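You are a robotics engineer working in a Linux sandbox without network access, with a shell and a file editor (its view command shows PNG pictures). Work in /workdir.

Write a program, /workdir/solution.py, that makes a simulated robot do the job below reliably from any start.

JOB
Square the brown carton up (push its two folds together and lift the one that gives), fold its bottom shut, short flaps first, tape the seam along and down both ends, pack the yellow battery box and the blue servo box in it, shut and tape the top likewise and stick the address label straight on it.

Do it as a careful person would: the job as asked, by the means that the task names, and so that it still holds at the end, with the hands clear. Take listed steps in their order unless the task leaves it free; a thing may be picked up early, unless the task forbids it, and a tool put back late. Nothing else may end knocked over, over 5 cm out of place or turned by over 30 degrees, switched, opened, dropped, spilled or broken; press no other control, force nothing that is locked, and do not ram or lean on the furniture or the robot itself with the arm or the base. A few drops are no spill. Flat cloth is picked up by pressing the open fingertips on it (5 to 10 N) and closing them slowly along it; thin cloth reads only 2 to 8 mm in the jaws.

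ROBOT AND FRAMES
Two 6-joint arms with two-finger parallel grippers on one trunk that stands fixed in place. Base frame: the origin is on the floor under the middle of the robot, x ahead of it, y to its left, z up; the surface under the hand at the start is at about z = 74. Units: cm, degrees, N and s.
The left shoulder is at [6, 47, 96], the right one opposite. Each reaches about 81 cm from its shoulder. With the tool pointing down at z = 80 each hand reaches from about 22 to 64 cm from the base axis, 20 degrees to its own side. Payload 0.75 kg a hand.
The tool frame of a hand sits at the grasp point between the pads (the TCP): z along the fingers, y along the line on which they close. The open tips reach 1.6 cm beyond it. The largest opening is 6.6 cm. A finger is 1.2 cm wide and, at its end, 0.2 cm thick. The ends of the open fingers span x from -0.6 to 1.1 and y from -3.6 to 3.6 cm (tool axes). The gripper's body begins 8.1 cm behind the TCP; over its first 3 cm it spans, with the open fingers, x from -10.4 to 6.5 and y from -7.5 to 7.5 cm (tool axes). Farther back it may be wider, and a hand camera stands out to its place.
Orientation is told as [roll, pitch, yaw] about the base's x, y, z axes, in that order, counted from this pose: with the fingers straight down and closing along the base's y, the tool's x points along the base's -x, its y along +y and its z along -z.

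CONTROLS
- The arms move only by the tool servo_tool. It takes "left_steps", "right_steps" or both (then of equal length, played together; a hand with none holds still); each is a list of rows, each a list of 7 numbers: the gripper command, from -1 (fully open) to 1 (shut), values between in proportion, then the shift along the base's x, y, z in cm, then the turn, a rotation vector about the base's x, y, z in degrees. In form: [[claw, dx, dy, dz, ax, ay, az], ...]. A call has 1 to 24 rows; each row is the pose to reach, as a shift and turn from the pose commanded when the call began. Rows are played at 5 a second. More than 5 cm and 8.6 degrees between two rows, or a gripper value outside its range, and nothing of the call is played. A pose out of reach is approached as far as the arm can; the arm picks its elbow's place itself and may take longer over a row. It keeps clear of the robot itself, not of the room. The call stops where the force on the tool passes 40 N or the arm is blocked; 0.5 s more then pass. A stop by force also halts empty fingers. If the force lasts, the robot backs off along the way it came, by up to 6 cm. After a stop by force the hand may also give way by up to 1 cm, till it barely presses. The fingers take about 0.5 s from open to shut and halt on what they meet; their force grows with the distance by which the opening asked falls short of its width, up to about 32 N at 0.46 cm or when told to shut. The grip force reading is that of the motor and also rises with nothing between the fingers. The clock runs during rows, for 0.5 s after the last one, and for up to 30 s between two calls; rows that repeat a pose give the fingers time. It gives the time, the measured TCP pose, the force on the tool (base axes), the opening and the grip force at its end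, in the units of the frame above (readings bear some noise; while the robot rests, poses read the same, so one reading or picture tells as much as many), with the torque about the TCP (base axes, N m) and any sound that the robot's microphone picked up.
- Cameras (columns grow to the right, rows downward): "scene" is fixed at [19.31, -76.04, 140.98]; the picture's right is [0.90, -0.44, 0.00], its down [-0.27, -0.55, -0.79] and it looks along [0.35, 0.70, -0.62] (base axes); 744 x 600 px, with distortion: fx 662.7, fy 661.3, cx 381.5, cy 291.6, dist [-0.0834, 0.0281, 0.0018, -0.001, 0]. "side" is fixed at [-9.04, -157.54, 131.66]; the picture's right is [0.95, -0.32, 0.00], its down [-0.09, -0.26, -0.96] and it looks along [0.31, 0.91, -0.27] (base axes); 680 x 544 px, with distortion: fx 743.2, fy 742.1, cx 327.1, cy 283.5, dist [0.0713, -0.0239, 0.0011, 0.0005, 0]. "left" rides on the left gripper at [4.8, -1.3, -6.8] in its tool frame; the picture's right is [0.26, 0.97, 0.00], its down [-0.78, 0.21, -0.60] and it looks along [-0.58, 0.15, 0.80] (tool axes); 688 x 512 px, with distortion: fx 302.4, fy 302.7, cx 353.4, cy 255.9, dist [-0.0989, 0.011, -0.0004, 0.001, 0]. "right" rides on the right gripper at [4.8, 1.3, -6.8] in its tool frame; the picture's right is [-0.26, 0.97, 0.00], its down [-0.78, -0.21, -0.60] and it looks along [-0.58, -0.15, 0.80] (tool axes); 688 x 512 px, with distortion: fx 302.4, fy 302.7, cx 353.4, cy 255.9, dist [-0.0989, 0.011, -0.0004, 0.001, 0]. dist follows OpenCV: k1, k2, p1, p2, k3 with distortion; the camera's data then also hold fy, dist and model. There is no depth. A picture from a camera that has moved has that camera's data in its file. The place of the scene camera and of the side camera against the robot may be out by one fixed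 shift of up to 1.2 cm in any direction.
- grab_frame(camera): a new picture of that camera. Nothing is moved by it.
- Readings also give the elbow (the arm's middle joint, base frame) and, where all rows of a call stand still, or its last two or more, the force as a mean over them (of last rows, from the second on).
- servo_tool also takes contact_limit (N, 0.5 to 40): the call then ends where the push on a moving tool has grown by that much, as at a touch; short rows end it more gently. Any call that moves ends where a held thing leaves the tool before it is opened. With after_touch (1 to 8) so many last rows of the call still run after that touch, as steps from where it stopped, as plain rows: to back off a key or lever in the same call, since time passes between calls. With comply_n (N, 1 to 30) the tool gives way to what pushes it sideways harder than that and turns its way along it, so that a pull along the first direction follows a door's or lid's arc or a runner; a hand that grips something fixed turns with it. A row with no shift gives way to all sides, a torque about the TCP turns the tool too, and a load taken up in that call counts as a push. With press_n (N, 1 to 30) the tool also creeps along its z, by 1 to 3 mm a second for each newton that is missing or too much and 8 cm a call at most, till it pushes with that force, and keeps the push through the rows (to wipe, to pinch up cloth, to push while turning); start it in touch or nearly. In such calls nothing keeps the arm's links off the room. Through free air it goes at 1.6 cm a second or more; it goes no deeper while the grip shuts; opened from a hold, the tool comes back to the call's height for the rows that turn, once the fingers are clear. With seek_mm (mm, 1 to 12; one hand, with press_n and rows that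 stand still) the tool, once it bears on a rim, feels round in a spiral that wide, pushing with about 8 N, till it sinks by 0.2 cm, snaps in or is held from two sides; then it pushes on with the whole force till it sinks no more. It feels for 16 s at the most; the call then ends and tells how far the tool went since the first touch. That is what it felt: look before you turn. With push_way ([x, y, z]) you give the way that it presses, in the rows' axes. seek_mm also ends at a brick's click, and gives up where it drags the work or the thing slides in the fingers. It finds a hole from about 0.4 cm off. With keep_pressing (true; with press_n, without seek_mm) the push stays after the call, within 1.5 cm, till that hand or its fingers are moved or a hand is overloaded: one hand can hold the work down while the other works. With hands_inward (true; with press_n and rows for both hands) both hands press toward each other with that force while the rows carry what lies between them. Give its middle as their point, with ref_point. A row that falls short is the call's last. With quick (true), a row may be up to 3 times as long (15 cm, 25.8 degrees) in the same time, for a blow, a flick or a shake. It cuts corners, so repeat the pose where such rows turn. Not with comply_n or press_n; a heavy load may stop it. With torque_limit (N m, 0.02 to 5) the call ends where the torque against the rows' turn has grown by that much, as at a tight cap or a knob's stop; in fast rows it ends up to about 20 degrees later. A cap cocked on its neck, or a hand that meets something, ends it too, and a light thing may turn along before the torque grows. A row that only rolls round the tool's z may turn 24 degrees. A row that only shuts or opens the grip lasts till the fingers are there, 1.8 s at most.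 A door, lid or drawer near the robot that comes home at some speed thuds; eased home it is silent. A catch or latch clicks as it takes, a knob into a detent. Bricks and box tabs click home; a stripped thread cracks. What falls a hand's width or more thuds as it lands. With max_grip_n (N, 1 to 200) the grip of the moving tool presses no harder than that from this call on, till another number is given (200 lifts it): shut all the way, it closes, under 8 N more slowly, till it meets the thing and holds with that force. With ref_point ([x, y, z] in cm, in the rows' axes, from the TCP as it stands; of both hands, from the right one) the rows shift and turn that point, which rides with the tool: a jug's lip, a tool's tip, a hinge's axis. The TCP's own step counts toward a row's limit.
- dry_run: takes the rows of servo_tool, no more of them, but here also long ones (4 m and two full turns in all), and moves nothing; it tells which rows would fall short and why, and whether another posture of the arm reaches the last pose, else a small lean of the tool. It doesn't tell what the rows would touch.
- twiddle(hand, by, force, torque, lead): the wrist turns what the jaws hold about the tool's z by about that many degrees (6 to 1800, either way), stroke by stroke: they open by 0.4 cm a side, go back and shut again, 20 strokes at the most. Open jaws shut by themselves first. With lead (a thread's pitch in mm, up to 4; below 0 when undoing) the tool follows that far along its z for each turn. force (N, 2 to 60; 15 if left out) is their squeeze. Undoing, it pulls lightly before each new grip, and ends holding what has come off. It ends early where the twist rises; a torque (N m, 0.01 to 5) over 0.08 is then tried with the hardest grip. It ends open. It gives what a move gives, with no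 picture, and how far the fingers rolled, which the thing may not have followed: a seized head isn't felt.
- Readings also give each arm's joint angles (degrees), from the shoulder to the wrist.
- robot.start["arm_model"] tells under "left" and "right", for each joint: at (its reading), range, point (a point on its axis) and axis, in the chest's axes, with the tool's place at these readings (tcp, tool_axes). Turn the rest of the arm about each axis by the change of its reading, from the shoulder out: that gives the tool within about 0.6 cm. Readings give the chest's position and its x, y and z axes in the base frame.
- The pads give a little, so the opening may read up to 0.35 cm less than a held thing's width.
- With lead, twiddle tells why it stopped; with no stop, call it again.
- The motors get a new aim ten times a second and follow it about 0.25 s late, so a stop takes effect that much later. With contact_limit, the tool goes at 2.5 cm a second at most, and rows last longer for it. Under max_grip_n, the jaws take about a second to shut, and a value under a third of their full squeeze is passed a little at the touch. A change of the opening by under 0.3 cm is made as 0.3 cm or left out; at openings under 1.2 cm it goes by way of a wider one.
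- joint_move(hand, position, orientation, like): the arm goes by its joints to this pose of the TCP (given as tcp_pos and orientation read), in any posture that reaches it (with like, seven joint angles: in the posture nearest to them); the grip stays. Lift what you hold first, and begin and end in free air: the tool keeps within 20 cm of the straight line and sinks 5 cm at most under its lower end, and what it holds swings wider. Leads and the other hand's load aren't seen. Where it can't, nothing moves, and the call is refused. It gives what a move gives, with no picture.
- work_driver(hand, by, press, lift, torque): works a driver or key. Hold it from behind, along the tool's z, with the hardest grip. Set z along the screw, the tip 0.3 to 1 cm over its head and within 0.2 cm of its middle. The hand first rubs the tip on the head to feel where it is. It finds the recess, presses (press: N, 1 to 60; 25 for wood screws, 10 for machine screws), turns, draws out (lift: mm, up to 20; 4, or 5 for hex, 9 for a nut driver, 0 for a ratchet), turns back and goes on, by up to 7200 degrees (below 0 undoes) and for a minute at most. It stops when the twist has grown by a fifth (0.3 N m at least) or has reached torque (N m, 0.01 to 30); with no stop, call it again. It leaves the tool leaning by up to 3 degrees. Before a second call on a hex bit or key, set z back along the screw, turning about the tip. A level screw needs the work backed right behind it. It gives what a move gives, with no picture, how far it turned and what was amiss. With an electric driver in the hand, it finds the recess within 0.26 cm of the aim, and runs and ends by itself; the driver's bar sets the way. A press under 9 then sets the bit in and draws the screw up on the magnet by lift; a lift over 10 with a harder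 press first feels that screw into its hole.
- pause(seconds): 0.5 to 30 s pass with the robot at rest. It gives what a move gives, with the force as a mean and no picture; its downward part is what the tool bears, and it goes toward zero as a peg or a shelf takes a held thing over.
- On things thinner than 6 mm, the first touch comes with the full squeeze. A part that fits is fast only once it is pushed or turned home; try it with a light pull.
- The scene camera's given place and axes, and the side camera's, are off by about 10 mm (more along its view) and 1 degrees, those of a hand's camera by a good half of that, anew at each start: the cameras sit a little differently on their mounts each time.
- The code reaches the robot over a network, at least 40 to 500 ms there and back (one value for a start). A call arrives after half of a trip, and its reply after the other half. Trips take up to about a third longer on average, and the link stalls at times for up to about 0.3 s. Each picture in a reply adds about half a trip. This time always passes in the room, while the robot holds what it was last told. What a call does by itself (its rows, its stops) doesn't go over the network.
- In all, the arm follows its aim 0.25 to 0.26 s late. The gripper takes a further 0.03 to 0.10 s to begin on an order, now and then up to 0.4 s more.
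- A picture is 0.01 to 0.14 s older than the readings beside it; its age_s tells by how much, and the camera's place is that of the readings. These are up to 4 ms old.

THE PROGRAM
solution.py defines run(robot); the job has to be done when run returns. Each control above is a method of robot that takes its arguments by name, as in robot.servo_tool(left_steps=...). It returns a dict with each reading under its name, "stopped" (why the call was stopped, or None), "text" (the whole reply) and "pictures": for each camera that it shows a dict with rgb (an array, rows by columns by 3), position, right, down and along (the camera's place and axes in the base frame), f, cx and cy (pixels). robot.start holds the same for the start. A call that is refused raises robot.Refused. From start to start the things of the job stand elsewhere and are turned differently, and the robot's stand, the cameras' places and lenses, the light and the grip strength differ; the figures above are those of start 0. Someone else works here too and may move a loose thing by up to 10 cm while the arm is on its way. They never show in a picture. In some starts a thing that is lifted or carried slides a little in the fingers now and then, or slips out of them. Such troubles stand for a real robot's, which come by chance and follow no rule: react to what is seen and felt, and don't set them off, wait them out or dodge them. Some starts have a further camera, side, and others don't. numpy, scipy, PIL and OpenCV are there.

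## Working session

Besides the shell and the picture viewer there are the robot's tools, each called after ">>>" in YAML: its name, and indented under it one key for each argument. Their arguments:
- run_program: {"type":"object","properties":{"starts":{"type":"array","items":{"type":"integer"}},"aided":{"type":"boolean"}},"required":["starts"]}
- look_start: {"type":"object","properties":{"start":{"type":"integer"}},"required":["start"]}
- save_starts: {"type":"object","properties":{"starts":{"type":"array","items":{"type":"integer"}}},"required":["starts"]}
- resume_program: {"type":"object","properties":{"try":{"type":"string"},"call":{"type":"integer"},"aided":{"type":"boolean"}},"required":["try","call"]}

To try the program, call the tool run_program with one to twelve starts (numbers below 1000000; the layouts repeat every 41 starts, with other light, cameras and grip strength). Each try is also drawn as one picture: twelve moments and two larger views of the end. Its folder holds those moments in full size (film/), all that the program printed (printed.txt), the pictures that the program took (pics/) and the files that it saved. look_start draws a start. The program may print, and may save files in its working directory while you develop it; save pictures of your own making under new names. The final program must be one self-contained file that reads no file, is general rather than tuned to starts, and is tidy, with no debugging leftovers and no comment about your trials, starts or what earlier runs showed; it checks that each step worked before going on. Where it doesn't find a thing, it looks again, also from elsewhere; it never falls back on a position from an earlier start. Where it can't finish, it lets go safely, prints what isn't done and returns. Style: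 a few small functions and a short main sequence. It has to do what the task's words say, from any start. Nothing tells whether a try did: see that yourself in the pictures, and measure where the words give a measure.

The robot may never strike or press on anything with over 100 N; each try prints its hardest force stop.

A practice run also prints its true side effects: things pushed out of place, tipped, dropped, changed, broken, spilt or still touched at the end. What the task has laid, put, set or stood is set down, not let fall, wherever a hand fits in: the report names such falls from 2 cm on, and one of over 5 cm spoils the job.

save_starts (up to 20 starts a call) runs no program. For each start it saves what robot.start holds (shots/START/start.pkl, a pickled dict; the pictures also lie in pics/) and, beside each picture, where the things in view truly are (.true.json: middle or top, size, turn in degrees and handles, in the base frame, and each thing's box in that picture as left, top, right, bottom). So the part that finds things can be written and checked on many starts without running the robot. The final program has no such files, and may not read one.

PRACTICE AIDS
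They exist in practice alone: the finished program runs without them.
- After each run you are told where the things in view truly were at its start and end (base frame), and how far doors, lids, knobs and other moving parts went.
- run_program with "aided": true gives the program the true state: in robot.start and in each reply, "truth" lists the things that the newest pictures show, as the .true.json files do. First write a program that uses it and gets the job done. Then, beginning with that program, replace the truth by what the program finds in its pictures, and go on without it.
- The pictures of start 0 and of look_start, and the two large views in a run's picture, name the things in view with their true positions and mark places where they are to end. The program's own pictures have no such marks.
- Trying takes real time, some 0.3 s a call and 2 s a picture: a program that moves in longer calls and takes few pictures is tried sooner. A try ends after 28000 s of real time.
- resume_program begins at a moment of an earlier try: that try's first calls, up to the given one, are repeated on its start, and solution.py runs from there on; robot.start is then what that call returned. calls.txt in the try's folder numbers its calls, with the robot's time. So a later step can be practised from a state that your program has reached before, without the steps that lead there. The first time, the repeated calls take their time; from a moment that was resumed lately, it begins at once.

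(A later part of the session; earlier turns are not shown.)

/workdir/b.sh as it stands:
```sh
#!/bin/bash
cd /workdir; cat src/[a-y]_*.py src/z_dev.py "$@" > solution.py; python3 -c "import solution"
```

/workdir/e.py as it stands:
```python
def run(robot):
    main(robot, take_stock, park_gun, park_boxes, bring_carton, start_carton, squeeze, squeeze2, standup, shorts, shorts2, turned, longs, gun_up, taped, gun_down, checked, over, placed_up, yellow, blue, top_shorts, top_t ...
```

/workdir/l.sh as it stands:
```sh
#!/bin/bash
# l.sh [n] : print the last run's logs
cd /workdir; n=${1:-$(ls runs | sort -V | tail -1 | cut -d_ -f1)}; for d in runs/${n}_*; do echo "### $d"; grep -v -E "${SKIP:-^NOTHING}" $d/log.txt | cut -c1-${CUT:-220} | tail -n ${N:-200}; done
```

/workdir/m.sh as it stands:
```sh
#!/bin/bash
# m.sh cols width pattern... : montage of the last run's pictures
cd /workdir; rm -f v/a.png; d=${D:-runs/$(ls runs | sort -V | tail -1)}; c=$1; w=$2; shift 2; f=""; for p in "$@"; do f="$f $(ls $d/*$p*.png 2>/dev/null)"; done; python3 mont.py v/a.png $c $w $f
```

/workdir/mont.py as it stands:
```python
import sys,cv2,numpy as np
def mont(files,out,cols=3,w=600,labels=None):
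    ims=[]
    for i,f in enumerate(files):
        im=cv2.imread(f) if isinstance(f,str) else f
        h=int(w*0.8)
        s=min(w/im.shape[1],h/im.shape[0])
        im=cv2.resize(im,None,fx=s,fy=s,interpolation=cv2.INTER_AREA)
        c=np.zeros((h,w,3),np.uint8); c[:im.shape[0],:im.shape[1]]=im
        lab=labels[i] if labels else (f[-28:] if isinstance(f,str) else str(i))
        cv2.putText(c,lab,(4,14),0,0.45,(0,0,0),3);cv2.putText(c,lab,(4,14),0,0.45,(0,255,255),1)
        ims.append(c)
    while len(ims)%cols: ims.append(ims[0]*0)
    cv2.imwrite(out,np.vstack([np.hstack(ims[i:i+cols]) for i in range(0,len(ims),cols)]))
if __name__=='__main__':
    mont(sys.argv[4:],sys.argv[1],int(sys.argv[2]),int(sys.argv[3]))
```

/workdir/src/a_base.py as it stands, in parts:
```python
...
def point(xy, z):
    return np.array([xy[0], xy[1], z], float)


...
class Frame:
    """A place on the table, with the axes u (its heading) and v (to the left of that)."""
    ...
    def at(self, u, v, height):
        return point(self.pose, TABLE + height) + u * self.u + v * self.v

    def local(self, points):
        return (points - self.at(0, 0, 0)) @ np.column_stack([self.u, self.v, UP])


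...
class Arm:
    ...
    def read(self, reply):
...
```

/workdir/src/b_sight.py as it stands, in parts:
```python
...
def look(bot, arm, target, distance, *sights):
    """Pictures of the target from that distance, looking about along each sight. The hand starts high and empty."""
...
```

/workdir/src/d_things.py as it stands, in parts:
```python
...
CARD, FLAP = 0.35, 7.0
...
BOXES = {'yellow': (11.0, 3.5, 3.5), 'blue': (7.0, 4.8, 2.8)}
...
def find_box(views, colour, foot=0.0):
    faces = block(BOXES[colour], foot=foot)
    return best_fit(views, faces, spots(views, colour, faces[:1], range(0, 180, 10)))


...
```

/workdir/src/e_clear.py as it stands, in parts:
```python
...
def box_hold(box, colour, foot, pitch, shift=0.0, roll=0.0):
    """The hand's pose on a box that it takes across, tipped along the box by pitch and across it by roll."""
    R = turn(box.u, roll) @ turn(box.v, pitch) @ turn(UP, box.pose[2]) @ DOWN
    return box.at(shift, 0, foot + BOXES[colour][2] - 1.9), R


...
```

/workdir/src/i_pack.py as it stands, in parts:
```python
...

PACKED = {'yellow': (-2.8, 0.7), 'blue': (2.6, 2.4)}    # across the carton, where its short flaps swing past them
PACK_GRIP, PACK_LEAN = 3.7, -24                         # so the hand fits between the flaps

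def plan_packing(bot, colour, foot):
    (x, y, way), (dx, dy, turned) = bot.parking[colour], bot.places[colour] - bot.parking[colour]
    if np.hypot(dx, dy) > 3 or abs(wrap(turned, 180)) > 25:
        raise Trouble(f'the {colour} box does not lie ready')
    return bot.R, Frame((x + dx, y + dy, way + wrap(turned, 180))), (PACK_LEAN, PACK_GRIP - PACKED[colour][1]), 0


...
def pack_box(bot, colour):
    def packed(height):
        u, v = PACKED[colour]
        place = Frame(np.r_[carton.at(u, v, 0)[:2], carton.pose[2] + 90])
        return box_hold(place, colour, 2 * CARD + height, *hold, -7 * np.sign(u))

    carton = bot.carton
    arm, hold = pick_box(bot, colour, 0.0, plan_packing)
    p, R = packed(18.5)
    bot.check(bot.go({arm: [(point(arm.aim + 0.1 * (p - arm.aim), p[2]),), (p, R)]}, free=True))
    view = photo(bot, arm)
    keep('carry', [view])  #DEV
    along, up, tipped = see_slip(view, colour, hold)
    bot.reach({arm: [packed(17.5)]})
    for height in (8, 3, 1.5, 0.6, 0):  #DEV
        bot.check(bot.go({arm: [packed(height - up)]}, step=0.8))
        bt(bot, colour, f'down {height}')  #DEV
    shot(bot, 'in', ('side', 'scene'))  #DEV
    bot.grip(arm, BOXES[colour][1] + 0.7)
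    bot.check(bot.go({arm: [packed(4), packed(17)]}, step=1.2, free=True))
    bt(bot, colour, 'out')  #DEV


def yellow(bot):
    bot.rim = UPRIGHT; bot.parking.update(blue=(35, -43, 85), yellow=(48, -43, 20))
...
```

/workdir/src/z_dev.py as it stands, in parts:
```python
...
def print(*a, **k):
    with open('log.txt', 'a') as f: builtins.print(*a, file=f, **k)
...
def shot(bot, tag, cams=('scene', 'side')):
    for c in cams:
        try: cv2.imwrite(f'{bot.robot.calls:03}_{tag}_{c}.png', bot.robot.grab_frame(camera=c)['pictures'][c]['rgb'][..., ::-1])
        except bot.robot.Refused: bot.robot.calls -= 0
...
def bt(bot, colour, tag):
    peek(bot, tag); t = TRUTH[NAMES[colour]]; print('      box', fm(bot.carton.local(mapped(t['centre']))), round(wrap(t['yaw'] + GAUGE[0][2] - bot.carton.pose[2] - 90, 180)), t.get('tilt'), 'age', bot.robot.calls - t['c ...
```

>>> resume_program:
  try: "098_start38"
  call: 619
  aided: true

```text
start 38: the program ran to its end; ended at 1591 s after 174 calls; force stops 1, the hardest at 40 N; side effects: parcel back top is still touched; parcel front top is still touched; picture: runs/101_start38/film.png
truly, at the start (base frame, cm): brown carton middle [39.0, 0.8, 74.2], turned -100.0 degrees; yellow battery box middle [49.6, 15.2, 75.7], turned -89.0 degrees; brown carton inside top [35.1, 1.5, 81.3], turned -100.0 degrees; blue servo box middle [59.3, -1.3, 75.4], turned 58.0 degrees; address label middle [58.0, 18.0, 81.5], turned -90.0 degrees; brown carton back wall middle [36.6, -13.0, 75.1], turned to 178.0 degrees (shut 90.0, open 0.0); brown carton back bottom flap middle [28.6, -11.6, 75.1], turned to 0.0 degrees (shut 90.0, open 0.0); brown carton right wall middle [36.0, -16.0, 74.4], turned to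 2.0 degrees (shut 90.0, open 0.0); brown carton right bottom flap middle [28.4, -14.6, 74.4], turned to -0.0 degrees (shut 90.0, open 0.0); brown carton back top flap middle [44.6, -14.4, 75.1], turned to 0.0 degrees (shut 90.0, open 0.0); brown carton right top flap middle [43.7, -17.3, 74.4], turned to -0.0 degrees (shut 90.0, open 0.0); brown carton front bottom flap middle [31.0, 2.2, 74.2], turned to 0.0 degrees (shut 90.0, open 0.0); brown carton left wall middle [39.5, 3.7, 74.8], turned to 2.0 degrees (shut 90.0, open 0.0); brown carton left bottom flap middle [31.9, 5.1, 74.8], turned to 0.0 degrees (shut 90.0, open 0.0); brown carton front top flap middle [47.0, -0.6, 74.2], turned to 0.0 degrees (shut 90.0, open 0.0); brown carton left top flap middle [47.2, 2.4, 74.8], turned to 0.0 degrees (shut 90.0, open 0.0)
truly, at the end (base frame, cm): brown carton middle [35.5, -19.9, 78.7], turned 159.0 degrees; yellow battery box middle [35.4, -12.1, 76.4], turned -110.0 degrees; brown carton inside top [38.1, -13.3, 74.8], turned 159.0 degrees; blue servo box middle [41.6, -11.9, 76.1], turned -112.0 degrees; address label middle [58.0, 18.0, 81.5], turned -90.0 degrees; brown carton front top flap middle [35.5, -19.9, 86.9], turned to 1.2 degrees (shut 90.0, open 0.0); brown carton back top flap middle [39.3, -8.3, 86.2], turned to 35.7 degrees (shut 90.0, open 0.0); brown carton back wall middle [40.1, -6.3, 78.7], turned to 92.8 degrees (shut 90.0, open 0.0); brown carton right top flap middle [31.6, -10.6, 82.3], turned to 99.5 degrees (shut 90.0, open 0.0); brown carton left top flap middle [43.9, -15.7, 83.4], turned to 81.4 degrees (shut 90.0, open 0.0); brown carton right wall middle [28.3, -9.4, 78.7], turned to 87.2 degrees (shut 90.0, open 0.0); brown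 carton back bottom flap middle [38.8, -9.6, 74.2], turned to 90.1 degrees (shut 90.0, open 0.0); brown carton front bottom flap middle [36.8, -16.6, 74.2], turned to 90.1 degrees (shut 90.0, open 0.0); brown carton left wall middle [47.3, -16.8, 78.7], turned to 87.2 degrees (shut 90.0, open 0.0); brown carton left bottom flap middle [43.9, -15.7, 74.5], turned to 89.8 degrees (shut 90.0, open 0.0); label feeder middle [60.6, 18.0, 77.7], turned -90.0 degrees
truly, parts that move: brown carton back wall turns from 90 (shut) to 0 (open) degrees: 178 at the start, 92.7 to 178 on the way, 92.8 at the end; brown carton back bottom flap turns from 90 (shut) to 0 (open) degrees: 0 at the start, 0 to 90.5 on the way, 90.1 at the end; brown carton right wall turns from 90 (shut) to 0 (open) degrees: 2 at the start, 2 to 87.3 on the way, 87.2 at the end; brown carton right bottom flap turns from 90 (shut) to 0 (open) degrees: -0 at the start, -0 to 95.5 on the way, 89.8 at the end; brown carton back top flap turns from 90 (shut) to 0 (open) degrees: 0 at the start, 0 to 35.8 on the way, 35.7 at the end; brown carton right top flap turns from 90 (shut) to 0 (open) degrees: -0 at the start, -0 to 169.7 on the way, 99.5 at the end; brown carton front bottom flap turns from 90 (shut) to 0 (open) degrees: 0 at the start, 0 to 90.5 on the way, 90.1 at the end; brown carton left wall turns from 90 (shut) to 0 (open) degrees: 2 at the start, 2 to 87.3 on the way, 87.2 at the end
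```

```bash
cd /workdir && SKIP='fits|seen|grasp' ./l.sh; ./m.sh 3 480 _in_scene shut_side fail_s
```

```text
### runs/101_start38
from /workdir/runs/098_start38/07_ck_placed_up_T1264.3.pk 1264.3 0.0
== yellow
   slip [-0.47  0.03 -0.3   0.21] 1.45
[638] down 8 R(-2.9 3.6 10.7) lag(0.1 0.1 -0.1) F(0 1 1) ftf=-1 C(31.7 -16.0 78.7) 124 t90
      box (-2.7 0.2 10.4) 0 7 age 0
[640] down 3 R(-2.9 3.6 5.7) lag(0.1 0.1 -0.1) F(-0 2 1) ftf=-1 C(31.7 -16.0 78.7) 124 t90
      box (-2.7 0.2 5.5) 0 7 age 0
[642] down 1.5 R(-2.9 3.6 4.3) lag(0.1 0.1 -0.2) F(-0 2 2) ftf=-1 C(31.7 -16.0 78.7) 124 t90
      box (-2.8 0.2 3.9) 0 7 age 0
[644] down 0.6 R(-2.9 3.6 3.3) lag(0.1 0.1 -0.1) F(1 0 2) ftf=-1 C(31.7 -16.0 78.7) 124 t90
      box (-2.8 0.2 3.1) 0 7 age 0
[646] down 0 R(-2.9 3.6 2.9) lag(0.1 0.1 -0.3) F(2 -1 4) ftf=-1 C(31.7 -16.0 78.7) 124 t90
      box (-2.7 0.2 2.7) 1 7 age 0
[651] out R(-2.9 3.8 19.5) lag(0.1 -0.1 -0.2) F(-1 1 -5) ftf=-1 C(31.7 -16.0 78.7) 124 t90
      box (-2.5 0.2 2.5) 1 13 age 0
CKPT yellow call 652 time 1313.1
== blue
   standing [ 37.23 -11.77 -55.98  92.57  -0.23   0.91   0.31   4.13] 0.92
   slip [ 0.18  0.01  0.05 -0.77] 1.38
[693] down 8 R(2.5 3.5 9.6) lag(0.1 0.2 -0.0) F(-1 2 2) ftf=-1 C(31.7 -16.0 78.7) 124 t90
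      box (2.6 2.4 10.0) -1 7 age 0
[695] down 3 R(2.5 3.6 4.5) lag(0.1 0.1 0.0) F(-1 1 3) ftf=-1 C(31.7 -16.0 78.7) 124 t90
      box (2.5 2.4 4.9) 0 7 age 0
[697] down 1.5 R(2.5 3.8 3.6) lag(0.1 -0.1 -0.6) F(2 -3 11) ftf=-1 C(31.7 -15.9 78.7) 124 t90
      box (2.6 2.6 4.0) 0 7 age 0
[699] down 0.6 R(2.6 4.0 3.4) lag(-0.0 -0.3 -1.3) F(4 -9 19) ftf=-1 C(31.8 -15.9 78.7) 124 t90
      box (2.6 2.8 3.9) -1 7 age 0
[701] down 0 R(2.6 4.2 3.3) lag(-0.0 -0.5 -1.8) F(5 -11 22) ftf=-1 C(31.8 -15.8 78.7) 124 t90
      box (2.7 3.0 3.8) -1 7 age 0
[706] out R(2.5 3.6 18.5) lag(0.1 0.1 0.1) F(0 1 -4) ftf=-1 C(31.7 -15.4 78.7) 124 t90
      box (2.7 3.0 2.2) -1 0 age 0
   standing [ 37.22 -11.15 -55.8   92.55  -0.01   1.28  -0.01   1.8 ] 0.92
CKPT blue call 715 time 1427.2
== top_shorts
[723] near L(-4.5 0.3 9.2) lag(-0.6 -0.3 -1.1) F(16 -1 2) R(10.5 0.0 12.4) lag(-0.3 -0.0 0.2) F(1 2 8) ftf=-1 rtf=104 C(31.9 -15.6 78.7) 124 t90
[727] over L(-9.7 1.5 15.7) lag(0.0 -0.1 0.2) F(3 -0 -4) R(10.5 0.0 12.4) lag(-0.3 -0.0 0.2) F(2 2 6) ftf=-1 rtf=54 C(31.9 -15.6 78.7) 124 t90
[729] down L(-9.8 1.4 7.0) lag(-0.2 0.1 -0.9) F(3 -0 7) R(10.5 0.0 12.4) lag(-0.3 -0.0 0.2) F(2 0 3) ftf=-1 rtf=118 C(31.9 -15.6 78.7) 124 t90
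    ![730] stopped in row 2 (left hand): the held thing left the tool; the commanded pose is now the  stopped in row 2 (left hand): the held thing left the tool; the commanded pose is now the measured one
    ![731] stopped in row 1 (left hand): the held thing left the tool; the commanded pose is now the  stopped in row 1 (left hand): the held thing left the tool; the commanded pose is now the measured one
    ![732] stopped in row 2 (left hand): the held thing left the tool; the commanded pose is now the  stopped in row 2 (left hand): the held thing left the tool; the commanded pose is now the measured one
[734] closed 0.78 L(-10.1 1.7 6.4) lag(0.0 -0.0 -0.0) F(3 -0 -3) R(10.0 -0.1 12.5) lag(0.2 0.1 0.1) F(0 -2 -2) ftf=-1 rtf=170 C(31.7 -14.9 78.8) 122 t90
[736] astride L(-8.2 1.5 7.9) lag(-0.1 0.0 -1.0) F(-15 2 0) R(10.0 -0.0 12.5) lag(0.2 0.0 0.1) F(-0 -2 -2) ftf=-1 rtf=103 C(31.7 -14.9 78.7) 122 t90
[740] far L(-8.1 1.5 7.9) lag(-0.2 -0.0 -0.9) F(-7 1 2) R(4.2 -0.1 8.6) lag(0.9 0.1 -0.5) F(-5 1 6) ftf=-1 ltf=112 rtf=104 C(31.8 -15.1 78.7) 123 t90
[745] over L(-8.1 1.5 7.8) lag(-0.2 -0.0 -0.9) F(-6 0 2) R(9.7 1.6 15.9) lag(-0.0 -0.1 -0.1) F(-1 -4 1) ftf=-1 ltf=57 rtf=104 C(31.9 -15.2 78.7) 123 t90
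[747] down L(-8.0 1.5 7.8) lag(-0.3 -0.0 -0.9) F(-4 0 2) R(10.0 1.5 6.4) lag(-0.0 -0.0 -0.3) F(-1 1 7) ftf=-1 ltf=127 rtf=104 C(31.9 -15.2 78.7) 123 t90
[749] closed 2.87 L(-8.0 1.5 7.8) lag(-0.3 -0.1 -0.9) F(-3 0 1) R(9.9 1.3 6.0) lag(0.1 0.2 0.1) F(-2 0 6) ftf=-1 ltf=139 rtf=108 C(32.2 -15.9 78.7) 122 t90
[751] astride L(-8.0 1.5 7.8) lag(-0.3 -0.1 -0.8) F(-2 0 1) R(8.6 1.3 6.6) lag(-0.3 0.1 0.3) F(2 1 -6) ftf=-1 ltf=119 rtf=106 C(32.1 -15.5 78.7) 122 t90
[754] off L(-9.1 1.3 19.3) lag(-0.2 0.2 -0.9) F(-0 1 -5) R(9.3 1.2 18.2) lag(-0.0 0.3 0.2) F(-1 1 -5) ftf=-1 ltf=80 rtf=100 C(32.1 -15.6 78.7) 122 t90
   standing [ 37.77 -11.52 -57.53  92.39   0.39  82.71  -0.3  103.01] 1.02
CKPT top_shorts call 766 time 1529.5
== top_turned
[771] turned R(4.8 -6.6 13.3) lag(-0.0 -0.0 0.0) F(-1 -0 10) ftf=-3 ltf=80 rtf=100 C(35.0 -18.8 78.7) 159 t90
   standing [ 37.04 -12.09 -20.81  92.73   0.09  82.     0.72 102.94] 0.99
CKPT top_turned call 782 time 1565.2
== top_longs
    ![789] stopped in row 24 (left hand): the force on the tool passed its limit at 40 N (the reading
FAILED Trouble('a move was cut short (stopped in row 24 (left hand): the force on the tool passed ['1641, in top_longs', '1369, in fold_long_flaps', '290, in check']
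[789]  L(-3.2 6.0 11.0) lag(0.0 0.0 0.0) F(2 1 5) R(1.3 -7.7 13.1) lag(-0.9 0.5 0.2) F(-0 -3 6) btf=36 ftf=1 ltf=81 rtf=100 C(35.6 -19.7 78.7) 159 t90
```

```bash
cd /workdir
python3 - <<'E'
import cv2,glob,numpy as np
f=sorted(glob.glob('runs/101_start38/*_in_*.png')); print(f)
ims=[cv2.imread(x) for x in f]
print([i.shape for i in ims])
E
./m.sh 2 700 _in_scene
```

```text
['runs/101_start38/646_in_side.png', 'runs/101_start38/647_in_scene.png', 'runs/101_start38/701_in_side.png', 'runs/101_start38/702_in_scene.png']
[(544, 680, 3), (600, 744, 3), (544, 680, 3), (600, 744, 3)]
```

View /workdir/v/a.png

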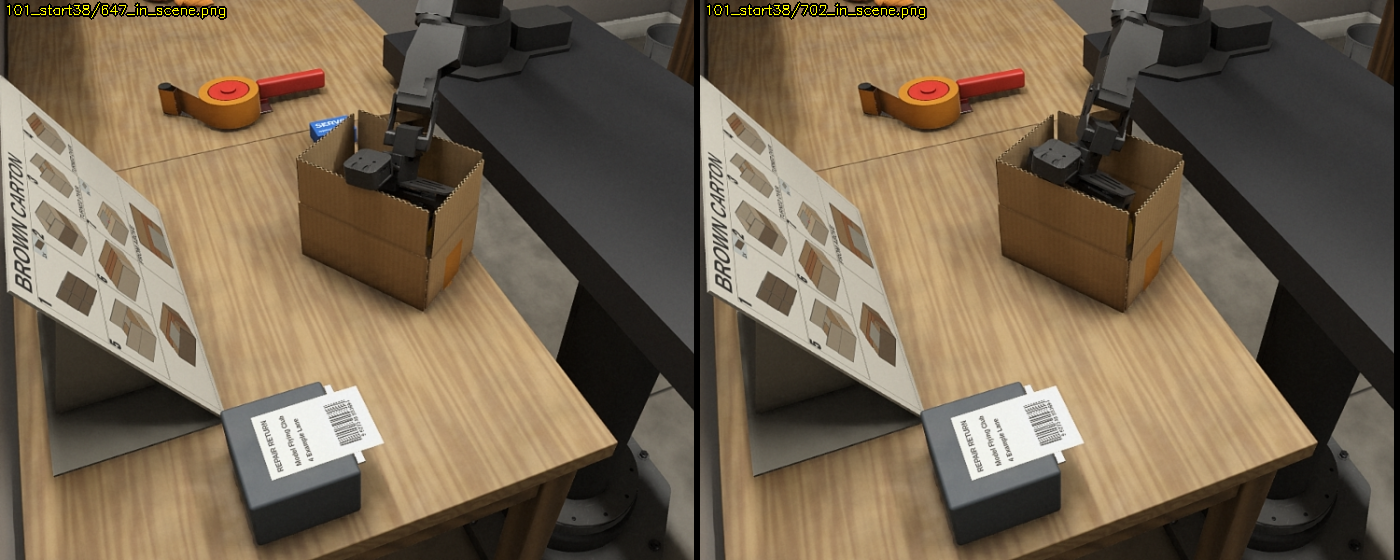

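```bash
cd /workdir
python3 - <<'E'
s=open('src/i_pack.py').read()
a=s.index('PACKED = '); b=s.index('def plan_packing')
s=s[:a]+'''PACKED = {'yellow': (0.7, CARD), 'blue': (1.8, CARD + 3.5)}     # place across the carton, and height
PACK_GRIP, PACK_LEAN = 3.2, -24                                 # so the hand fits between the flaps


'''+s[b:]
s=s.replace("PACK_GRIP - PACKED[colour][1]), 0","PACK_GRIP - PACKED[colour][0]), 0")
s=s.replace("""        u, v = PACKED[colour]
        place = Frame(np.r_[carton.at(u, v, 0)[:2], carton.pose[2] + 90])
        return box_hold(place, colour, 2 * CARD + height, *hold, -7 * np.sign(u))

    carton = bot.carton
""","""        return box_hold(Frame(np.r_[carton.at(0, v, 0)[:2], carton.pose[2] + 90]), colour, foot + height, *hold)

    carton, (v, foot) = bot.carton, PACKED[colour]
""")
s=s.replace("p, R = packed(18.5)","p, R = packed(18.5 - foot)").replace("[packed(17.5)]","[packed(17.5 - foot)]").replace("[packed(4), packed(17)]","[packed(17 - foot)]").replace("BOXES[colour][1] + 0.7","BOXES[colour][1] + 1.4").replace("(8, 3, 1.5, 0.6, 0)","(3, 1.5, 0.6, 0)")
s=s.replace("""    bt(bot, colour, 'out')  #DEV
""","""    bt(bot, colour, 'out')  #DEV
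    pose = find_box(look(bot, arm, carton.at(0, 0, foot + 3), 28 - foot), colour, foot)
    print('   packed at', None if pose is None else carton.local(point(pose, 0)), pose)  #DEV
""").replace("    shot(bot, 'in', ('side', 'scene'))  #DEV\n","")
open('src/i_pack.py','w').write(s)
s=open('src/e_clear.py').read()
s=s.replace("foot + BOXES[colour][2] - 1.9","foot + BOXES[colour][2] - 1.6")
open('src/e_clear.py','w').write(s)
E
./b.sh e.py
```

```text
(no output)
```

>>> resume_program:
  try: "098_start38"
  call: 619
  aided: true

```text
start 38: the program ran to its end; ended at 1473 s after 113 calls; force stops 0; side effects: parcel right is still touched; parcel left top is still touched; parcel right top is still touched; picture: runs/102_start38/film.png
truly, at the start (base frame, cm): brown carton middle [39.0, 0.8, 74.2], turned -100.0 degrees; yellow battery box middle [49.6, 15.2, 75.7], turned -89.0 degrees; brown carton inside top [35.1, 1.5, 81.3], turned -100.0 degrees; blue servo box middle [59.3, -1.3, 75.4], turned 58.0 degrees; address label middle [58.0, 18.0, 81.5], turned -90.0 degrees; brown carton back wall middle [36.6, -13.0, 75.1], turned to 178.0 degrees (shut 90.0, open 0.0); brown carton back bottom flap middle [28.6, -11.6, 75.1], turned to 0.0 degrees (shut 90.0, open 0.0); brown carton right wall middle [36.0, -16.0, 74.4], turned to 2.0 degrees (shut 90.0, open 0.0); brown carton right bottom flap middle [28.4, -14.6, 74.4], turned to -0.0 degrees (shut 90.0, open 0.0); brown carton back top flap middle [44.6, -14.4, 75.1], turned to 0.0 degrees (shut 90.0, open 0.0); brown carton right top flap middle [43.7, -17.3, 74.4], turned to -0.0 degrees (shut 90.0, open 0.0); brown carton front bottom flap middle [31.0, 2.2, 74.2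], turned to 0.0 degrees (shut 90.0, open 0.0); brown carton left wall middle [39.5, 3.7, 74.8], turned to 2.0 degrees (shut 90.0, open 0.0); brown carton left bottom flap middle [31.9, 5.1, 74.8], turned to 0.0 degrees (shut 90.0, open 0.0); brown carton front top flap middle [47.0, -0.6, 74.2], turned to 0.0 degrees (shut 90.0, open 0.0); brown carton left top flap middle [47.2, 2.4, 74.8], turned to 0.0 degrees (shut 90.0, open 0.0)
truly, at the end (base frame, cm): brown carton middle [31.3, -15.8, 78.7], turned 121.0 degrees; yellow battery box middle [37.6, -11.6, 76.1], turned -149.0 degrees; brown carton inside top [37.4, -12.0, 74.8], turned 121.0 degrees; blue servo box middle [38.6, -10.8, 79.3], turned -149.0 degrees; address label middle [58.0, 18.0, 81.5], turned -90.0 degrees; brown carton left top flap middle [42.6, -20.4, 86.5], turned to 0.0 degrees (shut 90.0, open 0.0); brown carton right top flap middle [32.3, -3.6, 79.4], turned to 168.6 degrees (shut 90.0, open 0.0); brown carton right wall middle [31.9, -3.0, 78.7], turned to 87.2 degrees (shut 90.0, open 0.0); brown carton right bottom flap middle [33.9, -6.0, 74.8], turned to 94.0 degrees (shut 90.0, open 0.0); brown carton left wall middle [42.5, -20.4, 78.7], turned to 87.2 degrees (shut 90.0, open 0.0); brown carton back wall middle [43.2, -7.7, 78.7], turned to 92.8 degrees (shut 90.0, open 0.0); brown carton front top flap middle [31.2, -15.8, 86.9], turned to -1.3 degrees (shut 90.0, open 0.0); brown carton back bottom flap middle [40.1, -9.6, 74.2], turned to 90.4 degrees (shut 90.0, open 0.0); brown carton back top flap middle [43.2, -7.7, 86.9], turned to 0.1 degrees (shut 90.0, open 0.0); brown carton left bottom flap middle [40.6, -17.5, 75.0], turned to 96.3 degrees (shut 90.0, open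 0.0); brown carton front bottom flap middle [34.3, -13.9, 74.2], turned to 90.4 degrees (shut 90.0, open 0.0)
truly, parts that move: brown carton back wall turns from 90 (shut) to 0 (open) degrees: 178 at the start, 92.8 to 178 on the way, 92.8 at the end; brown carton back bottom flap turns from 90 (shut) to 0 (open) degrees: 0 at the start, 0 to 90.5 on the way, 90.4 at the end; brown carton right wall turns from 90 (shut) to 0 (open) degrees: 2 at the start, 2 to 87.2 on the way, 87.2 at the end; brown carton right bottom flap turns from 90 (shut) to 0 (open) degrees: -0 at the start, -0 to 95.5 on the way, 94 at the end; brown carton back top flap turns from 90 (shut) to 0 (open) degrees: 0 at the start, 0 to 0.1 on the way, 0.1 at the end; brown carton right top flap turns from 90 (shut) to 0 (open) degrees: -0 at the start, -0 to 168.6 on the way, 168.6 at the end; brown carton front bottom flap turns from 90 (shut) to 0 (open) degrees: 0 at the start, 0 to 90.5 on the way, 90.4 at the end; brown carton left wall turns from 90 (shut) to 0 (open) degrees: 2 at the start, 2 to 87.2 on the way, 87.2 at the end
```

```bash
cd /workdir && SKIP='seen|grasp|held thing' ./l.sh; ./m.sh 3 480 shut_side fail_s
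```

```text
### runs/102_start38
from /workdir/runs/098_start38/07_ck_placed_up_T1264.3.pk 1264.3 0.0
== yellow
   fits [ 46.9  -42.97  -0.75] 1.84 [ 36.92 -43.42 185.39] 0.43
   fits [ 46.98 -42.95  -0.81] 1.68
   slip [-0.21 -0.01  0.05  0.13] 1.52
[635] down 3 R(-0.0 3.1 5.2) lag(0.0 0.1 -0.0) F(-0 1 2) ftf=-1 C(31.7 -16.0 78.7) 124 t90
      box (0.1 0.5 5.0) 0 0 age 0
[637] down 1.5 R(-0.1 3.1 3.7) lag(0.1 0.1 -0.0) F(-1 -0 2) ftf=-1 C(31.7 -16.0 78.7) 124 t90
      box (0.1 0.5 3.5) 1 0 age 0
[639] down 0.6 R(-0.1 3.2 2.8) lag(0.1 0.0 -0.0) F(-0 2 1) ftf=-1 C(31.7 -16.0 78.7) 124 t90
      box (0.1 0.5 2.6) 1 0 age 0
[641] down 0 R(-0.0 3.2 2.4) lag(0.0 0.0 -0.2) F(0 -1 4) ftf=-1 C(31.7 -16.0 78.7) 124 t90
      box (0.1 0.5 2.2) 0 1 age 0
[644] out R(0.0 3.3 19.0) lag(-0.0 -0.1 -0.1) F(1 2 -6) ftf=-1 C(31.7 -16.0 78.7) 124 t90
      box (0.1 0.6 2.2) 0 1 age 0
   fits [ 37.65 -11.63  33.58] 1.75 [ 30.19 -12.08 -26.87] 0.39
   packed at [  0.05   0.45 -74.  ] [ 37.65 -11.63  33.58]
CKPT yellow call 648 time 1315.2
== blue
   fits [ 34.34 -43.15  -0.01] 1.61
   fits [ 34.38 -43.14   0.1 ] 1.52
   standing [ 37.27 -11.8  -56.26  92.8   -2.73  -0.06  -0.47   3.82] 0.91
   fits [ 34.98 -42.97  85.21] 1.62
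   fits [ 34.97 -42.97  85.26] 1.58
   slip [-0.04 -0.05  0.09 -0.55] 1.46
[688] down 3 R(-0.1 3.2 8.0) lag(0.1 0.0 -0.0) F(-1 0 4) ftf=-1 C(31.7 -16.0 78.7) 124 t90
      box (0.0 1.9 8.2) 0 1 age 0
[690] down 1.5 R(-0.1 3.2 6.5) lag(0.1 0.0 -0.0) F(0 1 3) ftf=-1 C(31.7 -16.0 78.7) 124 t90
      box (-0.0 1.8 6.7) 0 1 age 0
[692] down 0.6 R(-0.1 3.1 5.5) lag(0.1 0.1 0.0) F(-0 1 2) ftf=-1 C(31.7 -16.0 78.7) 124 t90
      box (-0.0 1.8 5.7) 1 1 age 0
[694] down 0 R(-0.2 3.2 5.1) lag(0.2 0.0 -0.2) F(1 -1 6) ftf=-1 C(31.7 -16.0 78.7) 124 t90
      box (-0.0 1.8 5.3) 1 1 age 0
[697] out R(-0.1 3.3 18.1) lag(0.1 -0.1 0.1) F(0 1 -5) ftf=-1 C(31.7 -16.0 78.7) 124 t90
      box (-0.0 1.8 5.3) 1 0 age 0
   fits [ 38.59 -10.81  34.2 ] 1.47
   packed at [ -0.09   1.65 -74.  ] [ 38.59 -10.81  34.2 ]
   standing [ 37.29 -11.85 -56.23  92.64  -2.03   0.06  -0.02  -0.05] 0.9
CKPT blue call 709 time 1431.3
== top_shorts
[718] near L(-4.5 0.3 9.1) lag(-0.6 -0.3 -0.9) F(16 -1 2) R(9.9 -0.2 12.6) lag(0.2 0.2 0.0) F(-1 5 -0) ftf=-1 rtf=105 C(31.5 -15.8 78.7) 122 t90
[722] over L(-9.7 1.5 15.8) lag(0.0 -0.0 0.0) F(-16 2 -2) R(9.9 -0.3 12.6) lag(0.3 0.3 0.0) F(-0 4 -2) ftf=-1 rtf=55 C(31.4 -15.8 78.7) 122 t90
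[724] down L(-9.7 1.4 6.8) lag(-0.3 0.1 -0.7) F(3 0 8) R(9.9 -0.4 12.6) lag(0.3 0.4 0.0) F(-0 4 -4) ftf=-1 rtf=117 C(31.4 -15.8 78.7) 122 t90
[728]  L(-10.2 1.5 6.1) lag(0.0 0.0 0.0) F(-5 1 0) R(9.8 -0.4 12.6) lag(0.4 0.4 0.0) F(-1 -4 -0) ftf=-1 rtf=169 C(31.4 -15.5 78.7) 121 t90
```

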